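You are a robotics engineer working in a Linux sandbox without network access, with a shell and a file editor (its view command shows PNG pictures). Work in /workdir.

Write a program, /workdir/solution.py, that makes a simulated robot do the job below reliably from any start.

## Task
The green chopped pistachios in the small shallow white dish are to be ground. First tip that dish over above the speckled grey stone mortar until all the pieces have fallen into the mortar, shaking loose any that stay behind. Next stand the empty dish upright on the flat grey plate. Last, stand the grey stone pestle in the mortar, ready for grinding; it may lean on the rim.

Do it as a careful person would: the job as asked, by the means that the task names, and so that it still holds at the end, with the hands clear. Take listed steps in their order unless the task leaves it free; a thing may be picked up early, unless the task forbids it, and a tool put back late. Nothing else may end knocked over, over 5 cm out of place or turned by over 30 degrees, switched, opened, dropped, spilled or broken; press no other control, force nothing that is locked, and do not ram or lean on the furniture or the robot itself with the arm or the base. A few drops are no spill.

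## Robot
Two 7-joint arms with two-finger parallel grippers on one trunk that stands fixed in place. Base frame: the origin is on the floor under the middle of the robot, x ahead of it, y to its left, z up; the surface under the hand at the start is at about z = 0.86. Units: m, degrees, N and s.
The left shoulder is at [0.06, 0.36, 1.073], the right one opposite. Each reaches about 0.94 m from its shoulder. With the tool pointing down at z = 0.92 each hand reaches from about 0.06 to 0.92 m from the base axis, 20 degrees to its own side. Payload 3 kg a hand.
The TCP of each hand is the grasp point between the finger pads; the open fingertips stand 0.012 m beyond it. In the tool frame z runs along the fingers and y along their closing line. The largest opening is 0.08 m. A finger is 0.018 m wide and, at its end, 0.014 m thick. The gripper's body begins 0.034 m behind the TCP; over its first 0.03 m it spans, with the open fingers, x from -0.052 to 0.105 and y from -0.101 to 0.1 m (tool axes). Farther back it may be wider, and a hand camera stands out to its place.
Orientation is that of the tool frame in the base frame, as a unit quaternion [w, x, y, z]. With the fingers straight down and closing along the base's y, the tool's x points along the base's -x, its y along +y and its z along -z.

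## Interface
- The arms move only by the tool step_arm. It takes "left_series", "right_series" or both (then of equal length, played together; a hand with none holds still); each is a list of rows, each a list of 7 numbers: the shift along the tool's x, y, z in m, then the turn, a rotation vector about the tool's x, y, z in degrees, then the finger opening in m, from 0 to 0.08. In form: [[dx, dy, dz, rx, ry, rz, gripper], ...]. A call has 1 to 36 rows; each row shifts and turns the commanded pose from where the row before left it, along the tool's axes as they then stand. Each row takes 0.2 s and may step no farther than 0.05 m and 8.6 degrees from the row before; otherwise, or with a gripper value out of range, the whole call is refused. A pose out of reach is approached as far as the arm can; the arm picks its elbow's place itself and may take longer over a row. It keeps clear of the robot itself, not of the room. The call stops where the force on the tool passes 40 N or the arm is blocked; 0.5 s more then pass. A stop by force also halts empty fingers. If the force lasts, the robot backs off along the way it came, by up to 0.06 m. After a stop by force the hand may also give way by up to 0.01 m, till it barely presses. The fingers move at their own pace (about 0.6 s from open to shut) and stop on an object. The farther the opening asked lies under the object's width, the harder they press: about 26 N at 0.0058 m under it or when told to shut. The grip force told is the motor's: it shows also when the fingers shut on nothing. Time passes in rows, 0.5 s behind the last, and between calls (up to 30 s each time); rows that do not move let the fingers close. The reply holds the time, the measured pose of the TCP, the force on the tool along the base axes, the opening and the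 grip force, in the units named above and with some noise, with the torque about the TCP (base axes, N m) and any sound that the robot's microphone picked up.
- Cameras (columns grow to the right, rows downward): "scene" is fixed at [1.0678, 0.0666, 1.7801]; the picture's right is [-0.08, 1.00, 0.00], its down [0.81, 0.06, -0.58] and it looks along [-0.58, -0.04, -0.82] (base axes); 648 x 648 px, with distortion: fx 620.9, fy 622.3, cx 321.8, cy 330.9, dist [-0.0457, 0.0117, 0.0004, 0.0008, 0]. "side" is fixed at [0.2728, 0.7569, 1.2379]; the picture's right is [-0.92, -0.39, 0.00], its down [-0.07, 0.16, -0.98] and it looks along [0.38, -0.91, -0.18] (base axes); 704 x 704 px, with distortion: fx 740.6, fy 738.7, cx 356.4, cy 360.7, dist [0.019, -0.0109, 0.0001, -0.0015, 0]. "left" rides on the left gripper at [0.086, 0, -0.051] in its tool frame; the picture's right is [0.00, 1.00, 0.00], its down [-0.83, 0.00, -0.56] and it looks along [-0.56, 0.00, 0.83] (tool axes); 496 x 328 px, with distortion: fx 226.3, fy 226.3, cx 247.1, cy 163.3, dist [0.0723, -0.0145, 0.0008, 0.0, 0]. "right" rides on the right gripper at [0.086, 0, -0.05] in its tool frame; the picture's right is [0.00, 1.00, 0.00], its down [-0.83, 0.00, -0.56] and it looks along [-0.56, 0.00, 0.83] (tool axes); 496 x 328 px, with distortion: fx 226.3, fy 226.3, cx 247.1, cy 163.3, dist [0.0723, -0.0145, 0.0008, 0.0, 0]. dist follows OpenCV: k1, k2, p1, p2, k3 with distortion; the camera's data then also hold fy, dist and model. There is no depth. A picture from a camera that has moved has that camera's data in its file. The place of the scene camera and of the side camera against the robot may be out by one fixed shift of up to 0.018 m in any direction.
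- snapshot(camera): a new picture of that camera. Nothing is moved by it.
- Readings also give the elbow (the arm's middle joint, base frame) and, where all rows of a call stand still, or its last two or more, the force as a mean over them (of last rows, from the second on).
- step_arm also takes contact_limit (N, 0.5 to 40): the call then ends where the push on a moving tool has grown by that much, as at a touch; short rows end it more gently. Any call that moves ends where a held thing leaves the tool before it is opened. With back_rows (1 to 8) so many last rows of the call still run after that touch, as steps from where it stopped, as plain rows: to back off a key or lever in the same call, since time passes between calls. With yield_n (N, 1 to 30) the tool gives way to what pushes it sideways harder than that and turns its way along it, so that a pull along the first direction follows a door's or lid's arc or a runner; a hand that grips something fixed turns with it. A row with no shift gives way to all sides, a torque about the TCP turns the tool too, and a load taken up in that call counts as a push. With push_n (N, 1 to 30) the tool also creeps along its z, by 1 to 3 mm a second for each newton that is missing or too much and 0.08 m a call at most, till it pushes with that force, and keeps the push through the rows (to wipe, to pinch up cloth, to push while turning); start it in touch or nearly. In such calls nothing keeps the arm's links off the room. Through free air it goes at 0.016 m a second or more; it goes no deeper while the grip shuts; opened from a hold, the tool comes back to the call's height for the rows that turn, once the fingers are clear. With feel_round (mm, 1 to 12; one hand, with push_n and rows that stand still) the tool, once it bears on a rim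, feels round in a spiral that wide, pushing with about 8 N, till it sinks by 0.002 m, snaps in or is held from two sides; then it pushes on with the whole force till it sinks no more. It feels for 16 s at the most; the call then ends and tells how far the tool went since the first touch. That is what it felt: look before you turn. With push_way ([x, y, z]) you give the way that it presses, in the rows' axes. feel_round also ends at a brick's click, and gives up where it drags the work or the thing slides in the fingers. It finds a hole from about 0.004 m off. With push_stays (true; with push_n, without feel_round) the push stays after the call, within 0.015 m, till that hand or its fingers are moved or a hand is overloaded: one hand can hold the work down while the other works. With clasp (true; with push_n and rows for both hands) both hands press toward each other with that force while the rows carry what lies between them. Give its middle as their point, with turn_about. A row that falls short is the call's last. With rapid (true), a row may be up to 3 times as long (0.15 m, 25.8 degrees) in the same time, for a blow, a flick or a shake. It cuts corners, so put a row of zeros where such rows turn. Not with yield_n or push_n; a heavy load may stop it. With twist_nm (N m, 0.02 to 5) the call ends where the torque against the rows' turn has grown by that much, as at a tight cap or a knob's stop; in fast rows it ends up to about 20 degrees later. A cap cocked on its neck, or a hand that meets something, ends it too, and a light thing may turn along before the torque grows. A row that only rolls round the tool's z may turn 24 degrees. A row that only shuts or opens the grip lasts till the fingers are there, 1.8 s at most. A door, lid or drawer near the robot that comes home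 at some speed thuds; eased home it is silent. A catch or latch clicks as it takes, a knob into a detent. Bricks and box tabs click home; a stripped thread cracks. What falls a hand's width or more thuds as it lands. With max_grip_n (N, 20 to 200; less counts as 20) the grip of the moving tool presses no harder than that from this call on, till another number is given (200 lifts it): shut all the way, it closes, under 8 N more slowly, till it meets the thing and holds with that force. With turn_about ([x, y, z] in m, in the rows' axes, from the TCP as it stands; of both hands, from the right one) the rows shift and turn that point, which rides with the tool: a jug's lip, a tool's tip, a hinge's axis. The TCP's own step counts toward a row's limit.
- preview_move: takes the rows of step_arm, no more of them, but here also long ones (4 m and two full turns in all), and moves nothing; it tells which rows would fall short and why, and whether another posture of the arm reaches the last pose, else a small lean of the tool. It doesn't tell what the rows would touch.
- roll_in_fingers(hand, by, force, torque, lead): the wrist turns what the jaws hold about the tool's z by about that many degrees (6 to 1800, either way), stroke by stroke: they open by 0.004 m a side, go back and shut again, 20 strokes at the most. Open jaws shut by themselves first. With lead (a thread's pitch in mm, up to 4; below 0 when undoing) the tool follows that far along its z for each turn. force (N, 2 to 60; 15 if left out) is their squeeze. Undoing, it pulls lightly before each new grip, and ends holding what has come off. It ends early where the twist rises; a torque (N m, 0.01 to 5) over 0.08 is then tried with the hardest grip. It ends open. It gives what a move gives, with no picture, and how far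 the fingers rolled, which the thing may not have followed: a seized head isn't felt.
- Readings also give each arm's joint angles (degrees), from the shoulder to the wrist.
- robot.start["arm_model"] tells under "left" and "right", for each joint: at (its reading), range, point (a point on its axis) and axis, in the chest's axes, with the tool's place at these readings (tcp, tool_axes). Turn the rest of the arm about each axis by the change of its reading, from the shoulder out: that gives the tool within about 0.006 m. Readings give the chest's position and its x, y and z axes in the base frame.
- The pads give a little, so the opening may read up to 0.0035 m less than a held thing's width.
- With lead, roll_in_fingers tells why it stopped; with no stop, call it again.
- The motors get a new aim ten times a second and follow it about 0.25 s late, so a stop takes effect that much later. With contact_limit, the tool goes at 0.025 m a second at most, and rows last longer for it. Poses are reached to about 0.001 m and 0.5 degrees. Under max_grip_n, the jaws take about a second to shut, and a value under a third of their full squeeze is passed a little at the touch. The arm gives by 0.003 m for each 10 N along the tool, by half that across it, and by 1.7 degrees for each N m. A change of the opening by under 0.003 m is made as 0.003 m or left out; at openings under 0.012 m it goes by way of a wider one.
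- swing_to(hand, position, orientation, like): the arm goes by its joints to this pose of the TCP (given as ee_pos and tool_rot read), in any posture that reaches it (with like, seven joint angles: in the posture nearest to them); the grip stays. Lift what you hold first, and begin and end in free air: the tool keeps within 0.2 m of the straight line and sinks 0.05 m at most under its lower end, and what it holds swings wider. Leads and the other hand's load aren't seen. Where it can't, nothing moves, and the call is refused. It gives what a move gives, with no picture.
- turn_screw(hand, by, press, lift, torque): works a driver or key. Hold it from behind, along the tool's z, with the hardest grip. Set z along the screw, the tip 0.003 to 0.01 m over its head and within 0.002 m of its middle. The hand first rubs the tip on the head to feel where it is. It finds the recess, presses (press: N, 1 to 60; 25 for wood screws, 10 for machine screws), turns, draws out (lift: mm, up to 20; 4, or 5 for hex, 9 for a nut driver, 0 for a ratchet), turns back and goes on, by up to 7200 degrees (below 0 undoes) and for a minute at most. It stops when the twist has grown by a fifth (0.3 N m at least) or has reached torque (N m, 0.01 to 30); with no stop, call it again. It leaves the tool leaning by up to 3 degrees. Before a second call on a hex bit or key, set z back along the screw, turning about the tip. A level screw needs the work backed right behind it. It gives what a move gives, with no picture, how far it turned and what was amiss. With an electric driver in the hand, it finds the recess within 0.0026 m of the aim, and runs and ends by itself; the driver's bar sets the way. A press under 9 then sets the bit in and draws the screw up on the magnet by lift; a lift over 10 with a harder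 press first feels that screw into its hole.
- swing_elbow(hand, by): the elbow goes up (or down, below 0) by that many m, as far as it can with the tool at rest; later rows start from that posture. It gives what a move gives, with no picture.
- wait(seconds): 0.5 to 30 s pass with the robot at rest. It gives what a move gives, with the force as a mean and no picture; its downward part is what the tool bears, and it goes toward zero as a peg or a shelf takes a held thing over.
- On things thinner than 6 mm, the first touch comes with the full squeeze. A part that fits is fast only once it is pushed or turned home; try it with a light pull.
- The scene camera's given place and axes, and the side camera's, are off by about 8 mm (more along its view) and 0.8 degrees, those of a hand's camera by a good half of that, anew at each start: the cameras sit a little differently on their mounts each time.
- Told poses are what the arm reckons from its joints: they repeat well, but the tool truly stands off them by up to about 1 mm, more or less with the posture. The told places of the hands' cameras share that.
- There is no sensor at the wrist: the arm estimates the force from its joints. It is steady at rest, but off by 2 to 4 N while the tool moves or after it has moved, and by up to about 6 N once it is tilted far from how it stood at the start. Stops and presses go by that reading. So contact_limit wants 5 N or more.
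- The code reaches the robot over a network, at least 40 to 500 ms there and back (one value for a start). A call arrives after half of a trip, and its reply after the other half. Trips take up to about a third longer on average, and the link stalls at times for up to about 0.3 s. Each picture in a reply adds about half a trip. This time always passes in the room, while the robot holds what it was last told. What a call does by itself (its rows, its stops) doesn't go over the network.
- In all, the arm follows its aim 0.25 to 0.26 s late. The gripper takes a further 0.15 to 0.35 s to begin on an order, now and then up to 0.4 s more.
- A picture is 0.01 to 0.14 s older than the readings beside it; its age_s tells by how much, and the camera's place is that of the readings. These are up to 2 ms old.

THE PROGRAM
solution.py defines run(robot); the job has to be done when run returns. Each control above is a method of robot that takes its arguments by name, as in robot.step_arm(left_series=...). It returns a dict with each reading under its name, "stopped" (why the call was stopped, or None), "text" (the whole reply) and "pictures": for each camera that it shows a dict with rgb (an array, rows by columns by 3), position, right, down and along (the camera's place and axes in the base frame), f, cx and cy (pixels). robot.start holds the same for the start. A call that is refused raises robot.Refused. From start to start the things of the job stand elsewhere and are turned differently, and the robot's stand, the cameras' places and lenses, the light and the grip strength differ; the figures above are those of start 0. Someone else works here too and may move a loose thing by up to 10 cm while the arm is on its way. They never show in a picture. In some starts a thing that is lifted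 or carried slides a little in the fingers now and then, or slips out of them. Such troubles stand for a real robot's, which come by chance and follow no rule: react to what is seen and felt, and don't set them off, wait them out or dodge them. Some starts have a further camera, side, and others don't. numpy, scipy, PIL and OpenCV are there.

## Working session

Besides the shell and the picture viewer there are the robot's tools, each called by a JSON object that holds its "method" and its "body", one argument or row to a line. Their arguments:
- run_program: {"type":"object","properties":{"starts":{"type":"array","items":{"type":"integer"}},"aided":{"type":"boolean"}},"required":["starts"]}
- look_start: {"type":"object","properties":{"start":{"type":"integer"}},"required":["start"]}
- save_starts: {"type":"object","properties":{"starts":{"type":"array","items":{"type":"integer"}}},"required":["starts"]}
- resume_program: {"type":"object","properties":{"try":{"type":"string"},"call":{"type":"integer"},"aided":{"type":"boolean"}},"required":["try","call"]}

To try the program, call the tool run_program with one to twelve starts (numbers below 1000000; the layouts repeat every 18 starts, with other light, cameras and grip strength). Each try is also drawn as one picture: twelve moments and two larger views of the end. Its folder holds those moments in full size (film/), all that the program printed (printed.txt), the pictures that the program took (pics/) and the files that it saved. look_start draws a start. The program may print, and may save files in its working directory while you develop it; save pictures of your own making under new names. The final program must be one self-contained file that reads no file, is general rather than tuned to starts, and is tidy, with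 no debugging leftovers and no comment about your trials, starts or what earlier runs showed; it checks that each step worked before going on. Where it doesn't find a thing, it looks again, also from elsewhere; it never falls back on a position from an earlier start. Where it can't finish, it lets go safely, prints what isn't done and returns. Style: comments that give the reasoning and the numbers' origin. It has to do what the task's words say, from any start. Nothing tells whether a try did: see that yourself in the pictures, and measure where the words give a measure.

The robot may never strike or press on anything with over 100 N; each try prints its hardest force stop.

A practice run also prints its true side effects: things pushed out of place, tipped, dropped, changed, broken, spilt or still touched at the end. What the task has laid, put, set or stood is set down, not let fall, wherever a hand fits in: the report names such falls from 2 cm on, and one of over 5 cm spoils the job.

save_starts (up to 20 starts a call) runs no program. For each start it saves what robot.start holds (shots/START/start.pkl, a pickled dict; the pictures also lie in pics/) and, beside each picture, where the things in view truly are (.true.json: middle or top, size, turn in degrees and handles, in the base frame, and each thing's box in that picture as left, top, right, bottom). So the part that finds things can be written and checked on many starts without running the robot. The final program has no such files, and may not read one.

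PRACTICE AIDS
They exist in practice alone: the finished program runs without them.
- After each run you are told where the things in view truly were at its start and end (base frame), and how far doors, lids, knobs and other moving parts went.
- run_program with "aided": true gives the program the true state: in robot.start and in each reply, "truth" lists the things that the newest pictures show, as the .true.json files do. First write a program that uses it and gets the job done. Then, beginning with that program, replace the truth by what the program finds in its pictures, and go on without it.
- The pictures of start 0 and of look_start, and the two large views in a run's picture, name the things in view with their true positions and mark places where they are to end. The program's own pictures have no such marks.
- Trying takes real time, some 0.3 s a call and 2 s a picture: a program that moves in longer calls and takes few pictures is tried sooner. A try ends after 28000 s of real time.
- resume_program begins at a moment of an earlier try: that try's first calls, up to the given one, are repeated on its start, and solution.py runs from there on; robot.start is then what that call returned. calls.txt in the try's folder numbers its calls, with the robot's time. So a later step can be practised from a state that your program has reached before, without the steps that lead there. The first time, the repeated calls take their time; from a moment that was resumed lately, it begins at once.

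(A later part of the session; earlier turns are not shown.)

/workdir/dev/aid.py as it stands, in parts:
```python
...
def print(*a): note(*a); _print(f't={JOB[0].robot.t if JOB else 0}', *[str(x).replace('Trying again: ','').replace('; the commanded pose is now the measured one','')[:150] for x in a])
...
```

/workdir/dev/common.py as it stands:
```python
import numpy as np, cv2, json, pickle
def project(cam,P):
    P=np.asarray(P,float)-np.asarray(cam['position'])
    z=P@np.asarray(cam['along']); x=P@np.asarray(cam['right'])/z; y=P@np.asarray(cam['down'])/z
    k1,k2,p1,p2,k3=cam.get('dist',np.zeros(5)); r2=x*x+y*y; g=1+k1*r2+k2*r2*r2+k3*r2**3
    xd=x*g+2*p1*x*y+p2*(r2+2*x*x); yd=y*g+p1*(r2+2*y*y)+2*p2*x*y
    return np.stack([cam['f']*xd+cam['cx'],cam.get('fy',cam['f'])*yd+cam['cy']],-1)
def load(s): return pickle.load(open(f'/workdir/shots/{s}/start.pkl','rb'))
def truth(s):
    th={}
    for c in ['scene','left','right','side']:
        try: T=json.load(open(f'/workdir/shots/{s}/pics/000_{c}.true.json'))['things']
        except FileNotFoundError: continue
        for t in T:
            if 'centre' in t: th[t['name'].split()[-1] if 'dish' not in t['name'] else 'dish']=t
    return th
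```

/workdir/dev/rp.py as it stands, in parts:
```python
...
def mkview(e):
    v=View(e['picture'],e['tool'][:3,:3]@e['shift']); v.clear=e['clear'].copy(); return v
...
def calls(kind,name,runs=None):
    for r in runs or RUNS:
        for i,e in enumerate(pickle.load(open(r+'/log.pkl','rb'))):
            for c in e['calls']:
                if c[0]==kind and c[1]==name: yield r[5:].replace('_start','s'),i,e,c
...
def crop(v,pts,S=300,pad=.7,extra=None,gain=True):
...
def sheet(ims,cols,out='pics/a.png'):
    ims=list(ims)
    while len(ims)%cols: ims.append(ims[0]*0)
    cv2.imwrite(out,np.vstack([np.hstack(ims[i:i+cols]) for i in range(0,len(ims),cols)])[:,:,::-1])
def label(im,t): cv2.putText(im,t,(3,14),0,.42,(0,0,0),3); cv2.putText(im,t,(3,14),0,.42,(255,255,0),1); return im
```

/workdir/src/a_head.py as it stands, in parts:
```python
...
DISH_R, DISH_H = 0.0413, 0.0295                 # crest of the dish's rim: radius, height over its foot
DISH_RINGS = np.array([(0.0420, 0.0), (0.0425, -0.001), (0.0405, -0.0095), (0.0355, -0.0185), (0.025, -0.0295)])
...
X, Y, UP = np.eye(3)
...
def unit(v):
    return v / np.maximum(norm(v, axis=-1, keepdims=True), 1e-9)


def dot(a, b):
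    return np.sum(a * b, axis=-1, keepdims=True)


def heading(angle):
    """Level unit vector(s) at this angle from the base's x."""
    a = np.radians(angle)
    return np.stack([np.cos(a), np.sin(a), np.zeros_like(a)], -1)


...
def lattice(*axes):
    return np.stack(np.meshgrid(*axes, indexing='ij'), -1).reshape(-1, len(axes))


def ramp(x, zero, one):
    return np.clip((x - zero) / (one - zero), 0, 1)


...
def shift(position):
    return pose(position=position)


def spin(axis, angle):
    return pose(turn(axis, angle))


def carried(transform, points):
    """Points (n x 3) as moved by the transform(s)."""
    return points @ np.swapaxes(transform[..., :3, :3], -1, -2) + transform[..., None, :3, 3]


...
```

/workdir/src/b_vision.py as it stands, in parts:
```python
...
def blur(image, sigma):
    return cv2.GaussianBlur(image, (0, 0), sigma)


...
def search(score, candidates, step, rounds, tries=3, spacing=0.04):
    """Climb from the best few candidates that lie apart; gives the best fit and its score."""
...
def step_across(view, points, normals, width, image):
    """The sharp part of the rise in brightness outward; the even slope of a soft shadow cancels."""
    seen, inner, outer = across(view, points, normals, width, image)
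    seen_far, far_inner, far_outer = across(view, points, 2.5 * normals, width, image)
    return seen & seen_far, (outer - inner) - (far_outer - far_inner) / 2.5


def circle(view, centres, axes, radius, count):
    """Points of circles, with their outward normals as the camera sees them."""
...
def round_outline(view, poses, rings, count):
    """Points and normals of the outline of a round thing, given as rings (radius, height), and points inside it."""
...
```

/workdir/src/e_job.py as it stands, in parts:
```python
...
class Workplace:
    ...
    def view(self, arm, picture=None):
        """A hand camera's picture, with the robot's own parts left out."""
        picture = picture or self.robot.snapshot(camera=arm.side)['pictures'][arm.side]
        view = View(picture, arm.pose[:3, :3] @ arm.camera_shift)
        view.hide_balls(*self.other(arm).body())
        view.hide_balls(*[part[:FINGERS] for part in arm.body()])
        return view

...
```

```bash
cd /workdir && cat dev/aid.py dev/rp.py dev/ev.py dev/eh.py dev/tr.sh dev/lm.py
```

```text
# ======== development wrapper: truth in place of sight, with a log
import pickle, time, sys
TRUTH = {}; LOG = []; JOB = []; CALLS = []
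USE_TRUTH = USE_TRUTH_FLAG
def _take(rep):
    for t in rep.get('truth', []) or []:
        if 'centre' in t:
            n = 'dish' if t['name'].startswith('dish') else t['name'].split()[-1]
            if n in RESTING: TRUTH[n] = t
    return rep
def true_pose(name, T=None):
    t = (T or TRUTH)[name]; c = np.array(t['centre'])
    if name == 'dish': return shift(c + UP * 0.0145)
    if name == 'pestle':
        a = unit(np.array(t['handles'][0]) - c); az = bearing(a)
        R = turn(UP, az) @ turn(Y, PESTLE_SLOPE - t['tilt'] if a[2] > .2 else PESTLE_SLOPE)
        if a[2] > .2: R = turn(UP, az) @ turn(Y, -np.degrees(np.arcsin(a[2])) - 2)
        return pose(R, c - R[:, 0] * PESTLE_MIDDLE)
    return shift(on_table(c))
CENTRE = {'dish': UP * -0.0145, 'pestle': X * PESTLE_MIDDLE, 'mortar': UP * 0.045, 'plate': UP * 0.01}
def _err(name, p): return np.round(1000 * (carried(p, CENTRE[name][None])[0] - TRUTH[name]['centre']), 1) if name in TRUTH else ''
def _tag():
    f = sys._getframe(2); tag = []
    while f.f_code.co_name not in ('run', 'work') and f.f_back:
        if f.f_code.co_name not in ('play', 'move', 'go', '<listcomp>', '<genexpr>', 'views'): tag.append(f.f_code.co_name)
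        f = f.f_back
    return '<'.join(tag)
def note(*a): CALLS.append(' '.join(map(str, a)))
class Proxy:
    def __init__(s, r): s.r = r; s.start = _take(r.start); s.Refused = r.Refused; s.t = 0
    def step_arm(s, **k):
        rep = _take(s.r.step_arm(**k)); h = 'left' if 'left_series' in k else 'right'; s.t = rep['t']; extra = ''
        if JOB and JOB[0].held in TRUTH and JOB[0].holder.side == h:
            j = JOB[0]; P = pose(Rotation.from_quat(np.roll(rep[h + '_tool_rot'], -1)).as_matrix(), rep[h + '_ee_pos'])
            extra = f'held err={_err(j.held, P @ j.in_hand)} tilt={TRUTH[j.held]["tilt"]}'
        note(f"t={rep['t']} {h[0]} {_tag()} n={len(k[h+'_series'])} p={rep[h+'_ee_pos']} w={rep[h+'_width']} G={rep[h+'_grip_force']} F={rep[h+'_force']} q={np.round(rep[h+'_joint angles']).astype(int)} {extra} {rep['stopped'] and rep['stopped'][:90] or ''}", [l for l in rep['text'].split('\n') if 'sound' in l or 'heard' in l] or '')
        return rep
    def swing_to(s, **k):
        try: rep = _take(s.r.swing_to(**k))
        except s.Refused as e: note('swing refused', e); print('swing refused', e); raise
        s.t = rep['t']; note(f"t={rep['t']} swing {k['hand']} {rep['stopped']}"); return rep
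    def preview_move(s, **k):
        rep = s.r.preview_move(**k)
        if 'short' in rep['text']: note('  preview', rep['text'][:200])
        return rep
    def snapshot(s, **k): return _take(s.r.snapshot(**k))
    def __getattr__(s, n): return getattr(s.r, n)
_view = Workplace.view
def view(self, arm, picture=None):
    picture = picture or self.robot.snapshot(camera=arm.side)['pictures'][arm.side]
    v = _view(self, arm, picture); JOB[:] = [self]
    v.number = len(LOG)
    LOG.append(dict(tag=_tag(), side=arm.side, picture=picture, clear=v.clear.copy(), shift=arm.camera_shift, tool=arm.pose, width=arm.width, truth=dict(TRUTH), t=self.robot.t, calls=[]))
    return v
Workplace.view = view
def _state(j): return dict(at=dict(j.at), held=j.held, holder_pose=j.holder and j.holder.pose, in_hand=j.in_hand, as_taken=j.as_taken, poured=j.poured, pestle_put_in=j.pestle_put_in)
_find = Workplace.find
def find(self, name, view, near):
    t0 = time.process_time()
    out = ((true_pose(name), 1.0) if name in TRUTH else (np.eye(4), 0.)) if USE_TRUTH else _find(self, name, view, near)
    note(f'    find {name} #{view.number} {LOG[view.number]["side"]} q={out[1]:.2f} err={_err(name, out[0])} p={np.round(out[0][:3,3],3)} cpu={time.process_time()-t0:.1f}')
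    LOG[view.number]['calls'].append(('find', name, near, _state(self), out))
    return out
Workplace.find = find
_fit_held = fit_held
def fit_held(name, view, tool, as_taken):
    t0 = time.process_time()
    if not USE_TRUTH: out = _fit_held(name, view, tool, as_taken)
    elif name == 'dish': out = (shift((inv(tool) @ shift(TRUTH[name]['centre']))[:3, 3] - carried(as_taken, CENTRE[name][None])[0]) @ as_taken, 1.0)
    else:
        t = TRUTH[name]; c = (inv(tool) @ shift(t['centre']))[:3, 3]; x = unit((carried(as_taken, X[None] * PESTLE_KNOB)[0] - c) * [1, 0, 1]); y = as_taken[:3, 1]
        out = (pose(np.c_[x, y, np.cross(x, y)], c * [1, 0, 1] - x * PESTLE_MIDDLE), 1.0)
    note(f'    held {name} #{view.number} q={out[1]:.2f} err={_err(name, tool @ out[0])} moved={np.round(1000 * (out[0] - as_taken)[:3, 3], 1)} cpu={time.process_time()-t0:.1f}')
    LOG[view.number]['calls'].append(('held', name, None, _state(JOB[0]), out))
    return out
_pieces_in = pieces_in
def pieces_in(view, dish):
    out = _pieces_in(view, dish); note(f'    pieces #{view.number} {out}')
    LOG[view.number]['calls'].append(('pieces', 'dish', dish, _state(JOB[0]), out))
    return out
_print = print
def print(*a): note(*a); _print(f't={JOB[0].robot.t if JOB else 0}', *[str(x).replace('Trying again: ','').replace('; the commanded pose is now the measured one','')[:150] for x in a])
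_run = run
def run(robot):
    TRUTH.clear(); LOG.clear(); CALLS.clear(); JOB.clear()
    try: _run(Proxy(robot))
    finally:
        pickle.dump(LOG, open('log.pkl', 'wb')); open('trace.txt', 'w').write('\n'.join(CALLS) + '\n')
        if JOB: pickle.dump((JOB[0].low_clutter, JOB[0].tall_clutter, JOB[0].inland), open('maps.pkl', 'wb'))
        if 'pestle' in TRUTH: _print('pestle lean', round(np.degrees(np.arccos(min((TRUTH['pestle']['centre'][2] - .9035) / .0565, 1)))), 'radial', round(1000 * apart(TRUTH['pestle']['centre'], TRUTH['mortar']['centre'])))
"""replay of logged vision calls"""
import sys,os,time,pickle,glob,types; sys.path.insert(0,'dev')
from common import load,truth
for f in sorted(glob.glob('src/*.py')): exec(compile(open(f).read(),f,'exec'))
RUNS=[r for p in os.environ.get('RUNS','015 016 024 S_').split() for r in sorted(glob.glob(f'runs/{p}*')) if os.path.exists(r+'/log.pkl')]
CENTRE={'dish':UP*-0.0145,'pestle':X*PESTLE_MIDDLE,'mortar':UP*0.045,'plate':UP*0.01}
def mkview(e):
    v=View(e['picture'],e['tool'][:3,:3]@e['shift']); v.clear=e['clear'].copy(); return v
_wo=View.without
def wo(self,*a):
    v=_wo(self,*a); self.child=v; return v
View.without=wo
def wp(st):
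    w=Workplace.__new__(Workplace); w.at=dict(st['at']); w.hold=st['held'] and types.SimpleNamespace(name=st['held'])
    w.holder=st['held'] and types.SimpleNamespace(pose=st['holder_pose']); w.in_hand=st['in_hand']; w.as_taken=st['as_taken']; w.poured=st['poured']; w.pestle_put_in=st['pestle_put_in']; w.low_clutter=np.ones(CELLS.shape[:2]); return w
def calls(kind,name,runs=None):
    for r in runs or RUNS:
        for i,e in enumerate(pickle.load(open(r+'/log.pkl','rb'))):
            for c in e['calls']:
                if c[0]==kind and c[1]==name: yield r[5:].replace('_start','s'),i,e,c
def err(name,p,e): return 1000*(carried(p,CENTRE[name][None])[0]-e['truth'][name]['centre'])
def crop(v,pts,S=300,pad=.7,extra=None,gain=True):
    uv=v.project(pts); ok=(np.abs(uv-v.centre).max(1)<600); u=uv[ok] if ok.any() else np.array([[0,0],[496,328.]]); m=(u.min(0)+u.max(0))/2; h=min(max((u.max(0)-u.min(0)).max()*pad,20),260)
    k=S/(2*h); M=np.array([[k,0,S/2-k*m[0]],[0,k,S/2-k*m[1]]]); rgb=v.rgb.copy()
    cs,_=cv2.findContours(1-v.clear,cv2.RETR_LIST,cv2.CHAIN_APPROX_NONE); rgb=rgb.astype(np.uint8); cv2.drawContours(rgb,cs,-1,(255,0,255),1)
    im=cv2.warpAffine(rgb,M,(S,S),flags=cv2.INTER_CUBIC)
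    for P,col in ((extra,(0,255,255)),(pts,(255,0,0))):
        if P is not None:
            for p in v.project(P)@M[:,:2].T+M[:,2]: cv2.circle(im,tuple(int(round(x)) for x in p.clip(-1e4,1e4)),1,col,-1)
    return im
def model(name,v,p):
    if name=='mortar': return mortar_outline(v,p[None,:2,3],36)[0][0]
    if name=='pestle': return pestle_outline(v,p[None])[0][0]
    return carried(p,heading(np.arange(0.,360,12))*(DISH_R if name=='dish' else PLATE_R)+UP*(name=='plate')*PLATE_H)
def sheet(ims,cols,out='pics/a.png'):
    ims=list(ims)
    while len(ims)%cols: ims.append(ims[0]*0)
    cv2.imwrite(out,np.vstack([np.hstack(ims[i:i+cols]) for i in range(0,len(ims),cols)])[:,:,::-1])
def label(im,t): cv2.putText(im,t,(3,14),0,.42,(0,0,0),3); cv2.putText(im,t,(3,14),0,.42,(255,255,0),1); return im
# ev.py name [show expr] : replay finds, summarise by tag
exec(open('dev/rp.py').read())
from multiprocessing import Pool
name=sys.argv[1]
def one(r):
    out=[]
    for (r,i,e,c),neg in itertools.product(calls('find',name,[r]),range(1+int(os.environ.get('NEG',0)))):
        if name=='pestle' and bool(c[3]['pestle_put_in'])!=bool(os.environ.get('PUT')): continue
        v=mkview(e); neg and v.hide(hull(name,c[4][0])); e=dict(e,tag='NEG'+str(c[3]['poured'] if name=='dish' else '')) if neg else e; w=wp(c[3]); t=time.process_time(); p,q=w.find(name,v,c[2]); t=time.process_time()-t
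        d=err(name,p,e); T=c[4][0]; a=(bearing(p[:3,0])-bearing(T[:3,0])+180)%360-180 if name=='pestle' else 0
        vis=v.sample(model(name,v,T))[0].mean()
        tag=e['tag'].replace('check_grip<','own<').replace('check_both<','').replace('stand_pestle','sp').replace('stand_dish','sd').replace('set_down<','')
        x=dict(al=d@T[:3,0],ac=d@T[:3,1],r=r,i=i,tag=tag,q=q,d=d,e=norm(d[:2]),a=a,t=t,vis=vis,dist=norm(v.eye-e['truth'][name]['centre']),put=c[3]['pestle_put_in'],dbg=np.round(getattr(v.child,'dbg',0),2))
        if len(sys.argv)>2 and eval(sys.argv[2],globals(),x): x['im']=label(crop(v,model(name,v,p),extra=model(name,v,T)),f"{r}#{i} q{q:.2f} e{x['e']:.0f} a{a:.0f} {x['dbg']} {tag}")
        out.append(x)
    return out
with Pool(2) as P: R=sum(P.map(one,RUNS,1),[])
pickle.dump([{k:v for k,v in x.items() if k!='im'} for x in R],open(f'/tmp/ev_{name}.pkl','wb'))
for tag in sorted({x['tag'] for x in R}):
    A=[x for x in R if x['tag']==tag]; good=[x for x in A if x['e']<15 and abs(x['a'])<30]; bad=[x for x in A if not(x['e']<15 and abs(x['a'])<30)]
    pc=lambda L,k,ps:np.round(np.percentile([abs(x[k]) for x in L],ps),2 if k=='q' else 1) if L else ''
    print(f"{tag:22s} good {len(good)} q{pc(good,'q',[0,10,50])} e{pc(good,'e',[50,90,100])} {pc(good,'a',[50,100]) if name=='pestle' else ''}| bad {len(bad)} (vis {sum(x['vis']>.85 for x in bad)}) q{np.round(sorted(x['q'] for x in bad)[-3:],2)} cpu {max(x['t'] for x in A):.1f}")
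if name=='pestle':
    for lo,hi in((0,.19),(.19,.3),(.3,.55),(.55,2)):
        A=[x for x in R if lo<x['dist']<hi and x['e']<30 and abs(x['a'])<30 and x['vis']>.7 and x['tag'][:3]!='NEG']; print(lo,hi,len(A),'along',np.round(np.percentile([x['al'] for x in A],[0,10,50,90,100]),1),'across',np.round(np.percentile([x['ac'] for x in A],[0,10,50,90,100]),1))
ims=[x['im'] for x in R if 'im' in x]
if ims: print(len(ims),'shown'); sheet(ims[:30],6 if len(ims)>12 else 4)
exec(open('dev/rp.py').read())
from multiprocessing import Pool
name=sys.argv[1]
def one(r):
    out=[]
    for r,i,e,c in calls('held',name,[r]):
        v=mkview(e); v.needed=.5; t=time.process_time(); p,q={'dish':fit_held_dish,'pestle':fit_held_pestle}[name](v,e['tool'],c[3]['as_taken']); t=time.process_time()-t
        d=e['tool'][:3,:3].T@err(name,e['tool']@p,e); pin=-DISH_R*X[None]
        x=dict(r=r,i=i,q=q,d=d,e=norm(d),t=t,dbg=np.round(v.dbg,3),slide=1000*(carried(p,pin)-carried(c[3]['as_taken'],pin))[0,2],true=1000*(c[4][0]-c[3]['as_taken'])[2,3],ang=angle_between(p[:3,0 if name=='pestle' else 2],c[4][0][:3,0 if name=='pestle' else 2]))
        if len(sys.argv)>2 and eval(sys.argv[2],globals(),x):
            P=round_outline(v,(e['tool']@p)[None],DISH_RINGS,40)[0][0] if name=='dish' else model(name,v,e['tool']@c[4][0])
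            x['im']=label(crop(v,model(name,v,e['tool']@p),extra=P,pad=.62,S=480),f"{r}#{i} q{q:.2f} {np.round(d)} a{x['ang']:.0f}")
        out.append(x)
    return out
with Pool(2) as P: R=sum(P.map(one,RUNS,1),[])
pc=lambda a:np.round(np.percentile(a,[0,5,50,95,100],axis=0).T,2).tolist()
print(len(R),'q',pc([x['q'] for x in R]),'d',pc([x['d'] for x in R]),'ang',pc([x['ang'] for x in R]),'slide-true',pc([x['slide']-x['true'] for x in R]),'cpu',max(x['t'] for x in R))
if os.environ.get('V'):
    for r in sorted({x['r'] for x in R}): print(r,' '.join(f"{x['slide']:.1f}/{x['true']:.1f}" if name=='dish' else f"{x['ang']:.0f}/q{x['q']:.2f}" for x in R if x['r']==r))
ims=[x['im'] for x in R if 'im' in x]
if ims: print(len(ims),'shown'); sheet(ims[:12],4)
#!/bin/bash
# tr.sh RUN from to : trace between two times, shortened
awk -v a=$2 -v b=$3 '/^t=/{t=substr($1,3)+0} t>=a&&t<=b' runs/$1/trace.txt | sed -E 's/ q=\[[^]]*\]//; s/ cpu=[0-9.]+//; s/ +/ /g; s/stand_pestle/sp/g; s/stand_dish/sd/g' | grep -v "${4:-XXXX}" | cut -c1-210
# lm.py run [indices] : montage of logged pictures
import sys,pickle,cv2,numpy as np
L=pickle.load(open(f'runs/{sys.argv[1]}/log.pkl','rb')); idx=list(map(int,sys.argv[2:])) or range(len(L)); ims=[]
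for i in idx:
    e=L[i]; im=e['picture']['rgb'].copy(); cs,_=cv2.findContours(1-e['clear'],cv2.RETR_LIST,cv2.CHAIN_APPROX_NONE); cv2.drawContours(im,cs,-1,(255,0,255),1)
    cv2.putText(im,f"{i} {e['side']} t{e['t']} {e['tag'][:40]}",(3,14),0,.45,(255,255,0),1); ims.append(im)
C=4 if len(ims)>9 else 3 if len(ims)>4 else 2
while len(ims)%C: ims.append(ims[0]*0)
cv2.imwrite('pics/a.png',np.vstack([np.hstack(ims[i:i+C]) for i in range(0,len(ims),C)])[:,:,::-1])
```

```bash
cd /workdir && export OMP_NUM_THREADS=1 KW=9 && cat dev/hv.py && cat > dev/hz.py <<'E'
exec(open('dev/rp.py').read())
L=list(calls('held','dish')); print(len(L))
rng=np.random.default_rng(int(sys.argv[1])); ims=[]
for k in rng.choice(len(L),6,replace=False):
    r,i,e,c=L[k]; v=mkview(e); T=e['tool']@c[4][0]
    P=carried(T,heading(np.arange(0.,360,20))*DISH_R)
    ims.append(label(crop(v,P,S=620,pad=.66),f"{r}#{i} w{e['width']} {e['tag'][:30]} {np.round(1000*(c[4][0]-c[3]['as_taken'])[:3,3],1)}"))
sheet(ims,3)
E
python3 dev/hz.py 1
```

```text
exec(open('dev/rp.py').read())
name=sys.argv[1]; ims=[]
for r,i,e,c in calls('held',name):
    if r[0]=='S': continue
    v=mkview(e); ims.append(label(crop(v,model(name,v,e['tool']@c[4][0]),pad=.6),f"{r}#{i} {e['tag'][11:]} tilt{e['truth'][name]['tilt']}"))
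print(len(ims)); k=int(sys.argv[2]); sheet(ims[int(sys.argv[3])::k][:24],6)
132
```

View /workdir/pics/a.png

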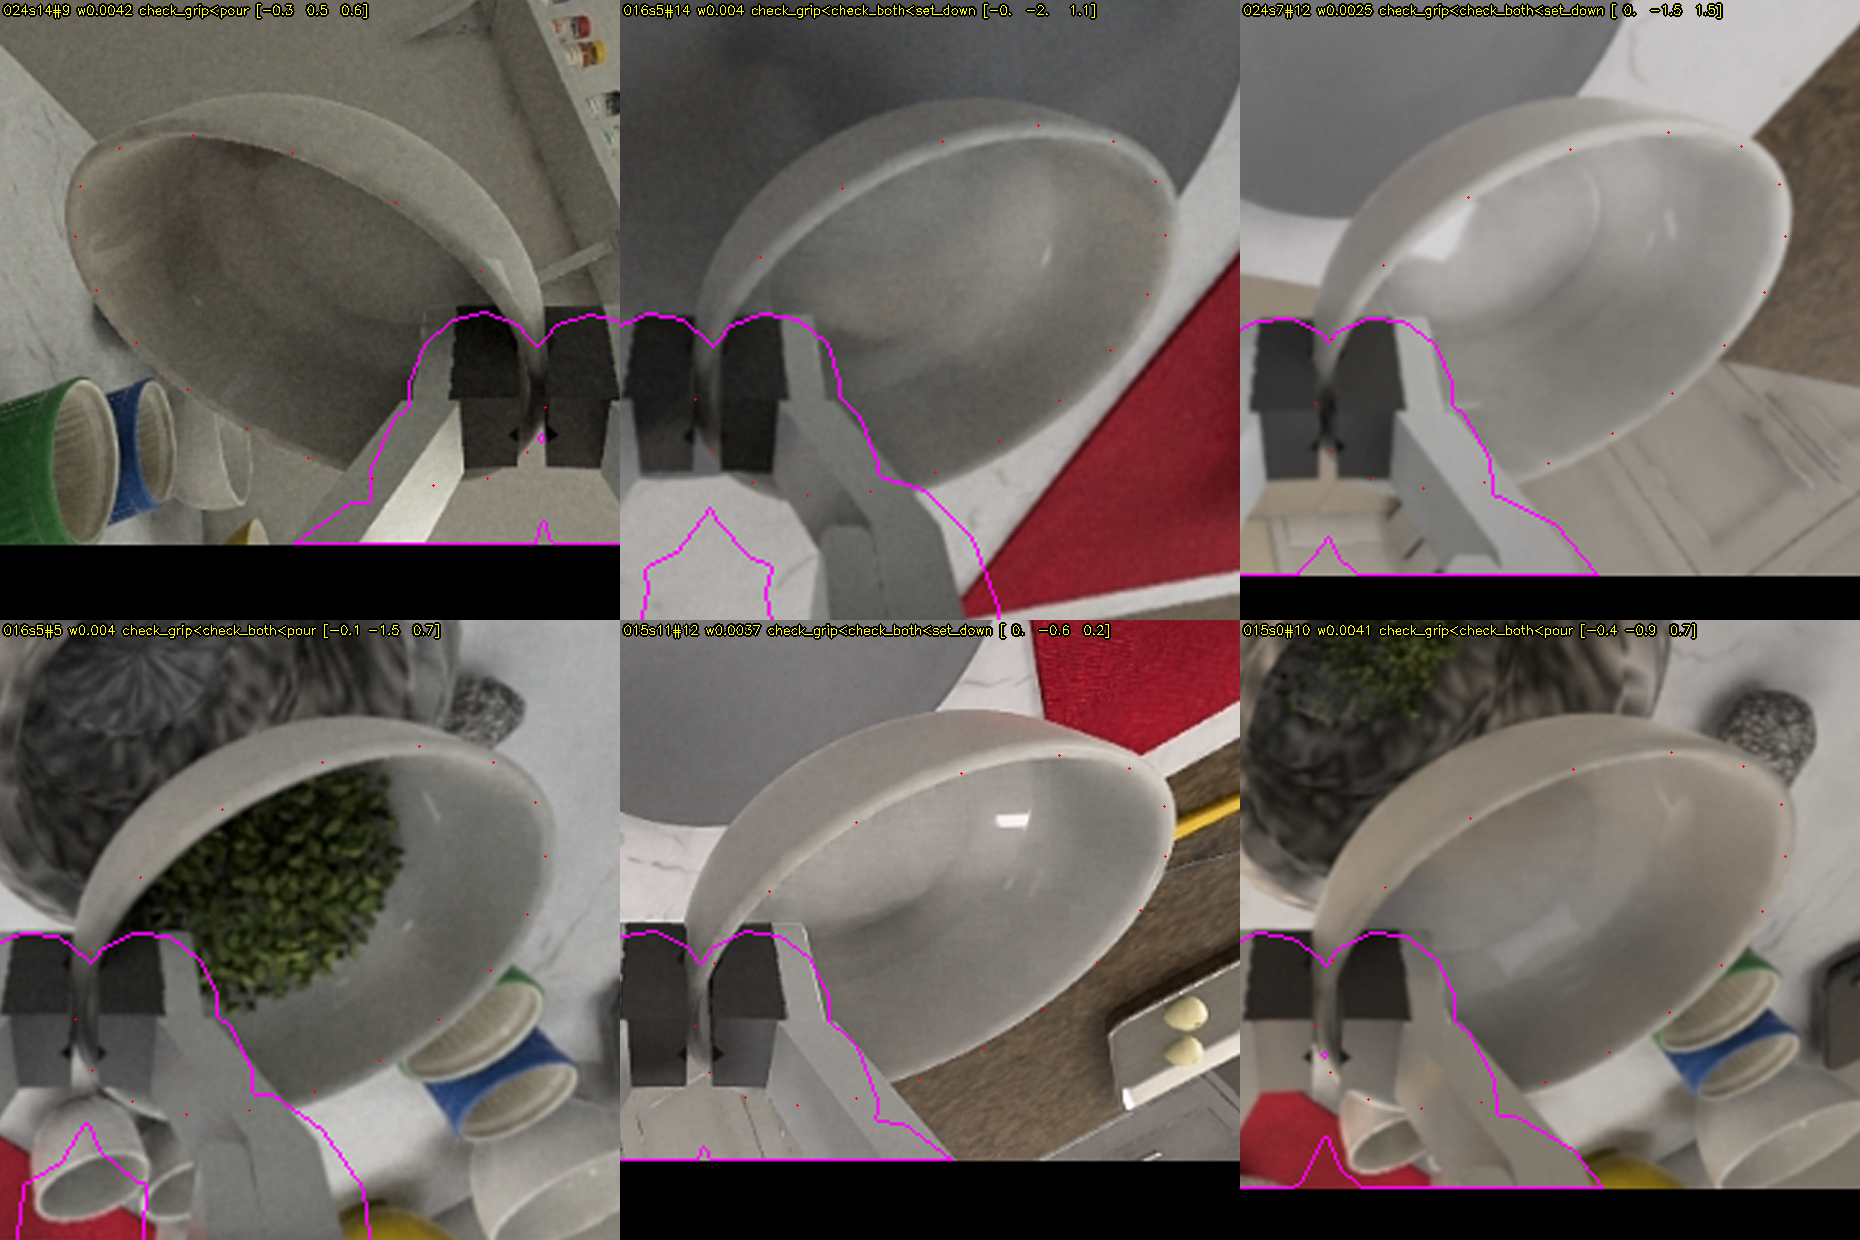

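```bash
cd /workdir && export OMP_NUM_THREADS=1 KW=9 && cat > dev/hd.py <<'E'
exec(open('dev/rp.py').read())
from multiprocessing import Pool
L=[(r,i,e,c,mkview(e)) for r,i,e,c in calls('held','dish')]
for x in L: x[4].light; x[4].fine=blur(x[4].raw,.6)
def fit(view,tool,as_taken,dr=0,rr=.0395,w=.015,near=True,wi=1,sat=.06,wd=.0006,wx=0):
    rings=DISH_RINGS+[dr,0]
    def poses(fits): return shift(fits[:, :2] @ [X, UP]) @ spin(X, fits[:, 2]) @ spin(Y, fits[:, 3]) @ as_taken
    def edges(fits, coarse):
        placed, width = tool @ poses(fits), 0.001 * coarse + wd
        seen, rise = step_across(view, *round_outline(view, placed, rings, 60)[:2], width, view.light)
        outline = np.mean(np.tanh(np.abs(rise) / sat) * seen, 1)
        pts,nor=circle(view, placed[:, :3, 3], placed[:, :3, 2], rr, 60)
        seen, rise = step_across(view, pts,nor, width, view.light)
        if near: seen=seen*ramp(dot(unit(pts-placed[:,None,:3,3]),unit(view.eye-pts))[...,0],-0.1,0.3)
        return outline + wi*np.mean(np.tanh(rise / sat) * seen, 1) - w * np.abs(fits[:, 2:]).sum(1)
    guesses = lattice(np.linspace(-0.008, 0.008, 9), np.linspace(-0.004, 0.012, 11), [0], [-6, 0, 6])
    f, score = search(edges, guesses, (0.001, 0.001, 2, 2), 3, spacing=0.002)
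    return poses(f[None])[0], score, f
def one(kw):
    R=[]
    for r,i,e,c,v in L:
        p,q,f=fit(v,e['tool'],c[3]['as_taken'],**kw); pin=-DISH_R*X[None]
        R.append((r,q,1000*(carried(p,pin)-carried(c[3]['as_taken'],pin))[0,2],1000*(c[4][0]-c[3]['as_taken'])[2,3],e['width'],*f))
    d=np.array([x[2]-x[3] for x in R]); rs=np.array([x[0] for x in R]); ok=np.array([x[3]<3 for x in R]); s=np.array([x[2] for x in R])
    wi=np.concatenate([d[(rs==r)&ok]-np.median(d[(rs==r)&ok]) for r in set(rs[ok])])
    print(kw,'q',np.round(np.percentile([x[1] for x in R],[0,50,100]),2),'d',np.round(np.percentile(d[ok],[0,5,50,95,100]),1),'s',np.round(np.percentile(s[ok],[0,5,50,95,100]),1),'within',np.round([wi.std(),np.abs(wi).max()],2),'slid',np.round(d[~ok]).astype(int),flush=True)
    return R
with Pool(2) as P: RR_=P.map(one,eval(sys.argv[1]),1)
if os.environ.get('V'):
    R=RR_[0]
    for r in sorted({x[0] for x in R}): print(r,' '.join(f"{x[2]:.1f}/{x[3]:.1f}({x[5]*1000:.0f},{x[7]:.0f},{x[8]:.0f})" for x in R if x[0]==r))
E
time python3 dev/hd.py "[dict(near=False),dict(),dict(wi=0),dict(wi=2),dict(dr=-.0005),dict(dr=.0005),dict(rr=.04),dict(rr=.039),dict(w=.03),dict(w=.005),dict(sat=.12),dict(sat=.03)]"
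```

```text
{'near': False} q [0.8  1.14 1.34] d [-2.2 -0.9  1.4  3.4  4.5] s [-1.8 -0.6  1.8  3.9  5.1] within [1.06 3.14] slid [ 4  2  2  1  3  1  0 -1  2  5  3  1]
{} q [0.68 0.8  0.94] d [-3.5 -1.1  2.7  5.3  6.9] s [-2.7 -0.6  3.1  6.3  8.6] within [1.66 5.07] slid [3 1 4 2 4 0 1 0 4 6 4 3]
{'wi': 0} q [0.43 0.58 0.69] d [-5.  -1.6  2.4  5.4  5.9] s [-3.6 -1.2  2.9  6.1  6.6] within [1.85 6.94] slid [2 0 3 4 3 1 1 1 5 3 3 3]
{'wi': 2} q [0.9  1.05 1.2 ] d [-3.2 -1.   3.2  6.6  9.2] s [-2.5  0.   4.   6.8 11.4] within [1.73 4.45] slid [ 4  1  3  2  4 -1  1 -1  5  6  4  1]
{'dr': -0.0005} q [0.65 0.81 0.92] d [-3.6 -0.8  2.9  5.6  7.5] s [-3.  -0.9  3.3  6.8  9.1] within [1.71 5.03] slid [ 0  1  6  2  4 -1  0 -1  2  6  4  3]
{'dr': 0.0005} q [0.64 0.81 0.93] d [-3.  -0.7  3.   5.9  8.2] s [-2.5  0.   3.5  6.6  8.8] within [1.68 5.28] slid [4 6 3 2 5 0 1 1 4 6 1 2]
{'rr': 0.04} q [0.69 0.8  0.92] d [-3.5 -1.6  2.4  5.   6.8] s [-3.5 -0.6  3.   6.2  8.4] within [1.77 6.18] slid [ 2  2  2  1  1 -2  0 -1  1  5  1  3]
{'rr': 0.039} q [0.63 0.81 0.93] d [-3.4  0.1  3.3  5.5  8. ] s [-2.6 -0.1  3.6  6.6  7.9] within [1.48 4.58] slid [4 1 1 3 5 0 1 0 4 6 5 3]
{'w': 0.03} q [0.67 0.8  0.92] d [-2.7 -1.   2.6  4.7  6.6] s [-2.5 -0.4  2.9  5.5  8.3] within [1.48 4.82] slid [ 3  1  4  2  4  0  1 -2  4  5  4  1]
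{'w': 0.005} q [0.7  0.82 0.95] d [-3.4 -0.8  3.2  6.6  7.8] s [-2.6 -0.6  3.9  7.4  9.1] within [1.63 4.11] slid [ 3  2  5  2  5 -1  0 -1  3  6  4  2]
{'sat': 0.12} q [0.5  0.68 0.86] d [-2.8 -0.9  2.4  5.   6.8] s [-2.5 -0.3  2.9  5.3  8. ] within [1.36 4.78] slid [3 3 2 2 3 0 1 0 4 6 3 2]
{'sat': 0.03} q [0.79 0.89 1.  ] d [-3.5 -0.6  3.   6.4  8.7] s [-2.7  0.1  3.9  7.3  9.1] within [1.88 5.87] slid [ 3  6  4  2  5  0  1 -1  4  5  4  2]
real	3m33.442s
user	6m47.224s
sys	0m6.733s
```

```bash
cd /workdir && export OMP_NUM_THREADS=1 KW=9 && python3 - <<'E'
s=open('dev/hd.py').read()
s=s.replace("wx=0):","wx=0,dof='x',dy=0,dz=0):").replace("near=True","near=False")
s=s.replace("def poses(fits): return shift(fits[:, :2] @ [X, UP]) @ spin(X, fits[:, 2]) @ spin(Y, fits[:, 3]) @ as_taken",
"def poses(fits): return shift(fits[:, :2] @ [X, UP]) @ (spin(X, fits[:, 2]) if dof=='x' else shift(np.outer(fits[:,2]*.0004*(dof=='y'),Y))) @ spin(Y, fits[:, 3]) @ as_taken @ shift([dy,0,dz])")
s=s.replace("return poses(f[None])[0], score, f","return poses(f[None])[0]@shift([-dy,0,-dz]), score, f")
open('dev/hd.py','w').write(s)
E
time V=1 python3 dev/hd.py "[dict(dof='n'),dict(dof='y'),dict(dof='n',dy=-.001),dict(dof='n',dy=.001),dict(dof='n',sat=.12),dict(dof='n',sat=.12,w=.04),dict(dof='n',sat=.12,wd=.001),dict(dof='n',sat=.12,rr=.039)]"
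```

```text
{'dof': 'n'} q [0.62 1.13 1.32] d [-2.4 -1.4  0.6  2.2  3.8] s [-2.4 -1.1  1.2  3.2  4.7] within [0.87 3.08] slid [ 4  2  3  1  2 -2 -3 -4  2  5  3  1]
{'dof': 'y'} q [0.63 1.14 1.31] d [-2.2 -1.6  0.6  2.1  3.2] s [-2.2 -1.1  1.   3.3  3.9] within [0.79 2.56] slid [ 2  3  3  0  2  1  1 -4  1  4  3  2]
{'dof': 'n', 'dy': -0.001} q [0.86 1.14 1.34] d [-2.9 -1.9 -0.   1.7  3.1] s [-2.9 -1.7  0.4  2.6  4.8] within [0.82 3.43] slid [2 2 2 0 1 2 0 2 1 4 3 1]
{'dof': 'n', 'dy': 0.001} q [0.56 1.11 1.32] d [-1.8 -0.7  1.5  3.   7.9] s [-1.8 -0.4  1.9  4.1  9.6] within [0.98 5.3 ] slid [-1  4  4  2  3 -3  1 -2  3  5  5  2]
{'dof': 'n', 'sat': 0.12} q [0.58 0.96 1.19] d [-2.4 -1.2  0.7  2.1  3. ] s [-2.4 -1.1  1.1  3.   4. ] within [0.78 2.86] slid [ 4  3  3  2  2 -2 -3  3  2  5  4  2]
{'dof': 'n', 'sat': 0.12, 'w': 0.04} q [0.43 0.94 1.19] d [-2.4 -1.3  0.7  2.1  5.9] s [-2.4 -1.1  1.2  3.4  5.9] within [0.9  4.73] slid [  4   2   3   2   2  -1   0 -13   2   4   4   2]
{'dof': 'n', 'sat': 0.12, 'rr': 0.039} q [0.59 0.95 1.2 ] d [-2.8 -1.8  0.4  1.9  2.8] s [-2.3 -1.4  0.8  2.9  3.8] within [0.84 3.4 ] slid [3 3 3 1 2 2 0 3 2 4 3 1]
{'dof': 'n', 'sat': 0.12, 'wd': 0.001} q [0.56 1.05 1.23] d [-3.1 -1.1  1.   2.9  4.4] s [-1.9 -0.8  1.5  3.9  5.4] within [1.04 5.37] slid [ 4  3  4  2  2  3  0 -4  2  5  3  2]
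015s0 -0.0/-0.0(1,0,-2) 1.6/0.9(-0,0,-2) 1.2/0.5(1,0,-2) -0.2/0.3(4,0,0) 1.6/0.7(-0,0,-2) 1.0/1.1(3,0,-0) 1.6/1.6(3,0,-1)
015s10 0.3/-0.2(-0,0,-2) 1.9/0.9(-1,0,-2) 1.9/0.9(-1,0,-2) 0.3/1.0(2,0,0) 1.7/-0.2(-1,0,0) 1.4/1.2(-1,0,0) 0.7/0.3(-0,0,0)
015s11 0.6/-0.6(1,0,0) 0.8/0.1(0,0,0) -0.7/-0.3(1,0,-1) -0.7/-0.8(2,0,-1) 2.3/0.4(-0,0,0) 1.7/0.2(1,0,0) 1.1/-0.3(1,0,0)
015s16 -1.2/-0.5(0,0,0) 0.6/0.6(2,0,0) 0.6/0.9(0,0,0) -0.7/1.4(5,0,1) 0.5/0.2(1,0,0) -1.2/-0.5(1,0,2) 0.1/0.2(1,0,2)
015s3 12.3/8.7(-2,0,-2) 11.3/8.8(-0,0,-0) 12.3/9.1(-1,0,-2) 2.2/0.8(1,0,-2) 3.0/1.4(-1,0,-2) 1.7/0.8(0,0,-2) 0.3/-0.1(1,0,-3) 1.9/0.8(-0,0,-2) 8.1/6.6(-0,0,-2) 8.2/6.3(-0,0,-2)
015s6 0.9/0.7(1,0,-0) 2.5/1.5(-1,0,-1) 0.6/0.1(1,0,-2) 0.2/-0.2(3,0,-2) 2.7/0.6(-1,0,-2) 0.1/-0.4(2,0,-1) 1.4/0.7(2,0,-2)
016s2 -2.4/-0.0(2,0,0) -1.2/0.2(2,0,0) -0.5/0.0(2,0,-1) -2.3/-0.5(4,0,0) -0.2/0.8(0,0,-1) -0.9/0.7(3,0,0) -1.1/0.7(3,0,0)
016s4 1.1/-0.4(1,0,0) 0.3/-0.0(2,0,0) 1.3/0.5(1,0,0) -1.0/0.9(4,0,-0) -0.1/-0.3(2,0,0) 0.9/0.0(0,0,0) 0.9/0.4(1,0,0)
016s5 -0.0/1.3(0,0,-2) 0.7/0.7(0,0,-2) 0.6/0.9(1,0,-2) -0.0/0.3(1,0,-0) 1.4/1.6(0,0,-2) 2.0/1.3(-0,0,-2) 0.8/1.1(0,0,-2)
016s8 1.7/-0.6(2,0,-2) 2.5/0.4(0,0,-2) 0.9/-0.0(2,0,-0) -0.9/-0.4(4,0,0) 2.9/0.2(0,0,-2) 1.5/0.6(-0,0,0) -0.4/0.4(2,0,-0)
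024s1 2.2/-0.1(0,0,0) 3.7/1.6(0,0,-2) 1.8/1.8(2,0,-3) 1.6/2.3(2,0,-2) 9.7/11.8(2,0,-0) 9.8/12.7(5,0,2) 8.7/12.5(2,0,-6)
024s12 0.9/-0.4(-1,0,-0) 0.1/-1.9(-0,0,-0) -1.3/-1.1(2,0,-0) -1.0/-0.5(2,0,-0) 1.8/0.4(-0,0,-0) 0.8/-0.1(-0,0,-1) 2.3/0.8(-1,0,-1)
024s13 -1.1/0.1(2,0,0) 1.1/0.9(0,0,-0) 0.1/0.5(1,0,-1) 0.1/-0.1(2,0,-1) 1.2/-0.1(-0,0,-0) 1.3/-0.1(0,0,0) 0.3/0.2(0,0,0)
024s14 0.2/0.1(-0,0,-0) 1.1/-0.3(0,0,0) 0.6/0.7(1,0,0) 1.9/0.6(0,0,-0) 1.1/0.0(0,0,0) 1.1/-0.2(0,0,0) 1.4/0.7(0,0,0)
024s15 1.4/0.8(1,0,0) 2.3/0.6(0,0,0) 3.1/1.1(-1,0,-2) 0.9/2.1(2,0,0) 3.0/0.8(-1,0,-0) 1.8/1.5(1,0,2) 0.8/1.2(3,0,2)
024s17 9.8/7.7(1,0,-1) 12.8/7.5(-1,0,-1) 12.0/8.6(-1,0,-1) 1.9/-0.0(0,0,-0) 1.9/0.1(2,0,0) 2.9/1.3(0,0,0) -0.6/0.6(3,0,0) 3.2/0.7(1,0,2) 3.4/0.7(-0,0,1) 4.7/0.9(-2,0,0)
024s7 1.4/0.9(-0,0,0) 3.8/1.7(0,0,-2) 4.3/1.7(1,0,-2) 2.3/1.2(2,0,-1) 3.5/1.6(0,0,-2) 2.6/1.5(0,0,-0) 5.5/4.1(0,0,-2)
024s9 1.2/0.3(0,0,0) 2.0/0.7(0,0,-1) 1.7/0.2(0,0,-0) 1.1/1.1(2,0,0) 1.7/0.4(-0,0,-0) 2.5/1.0(-1,0,0) 2.4/0.7(-1,0,0)
real	2m24.950s
user	4m38.059s
sys	0m4.966s
```

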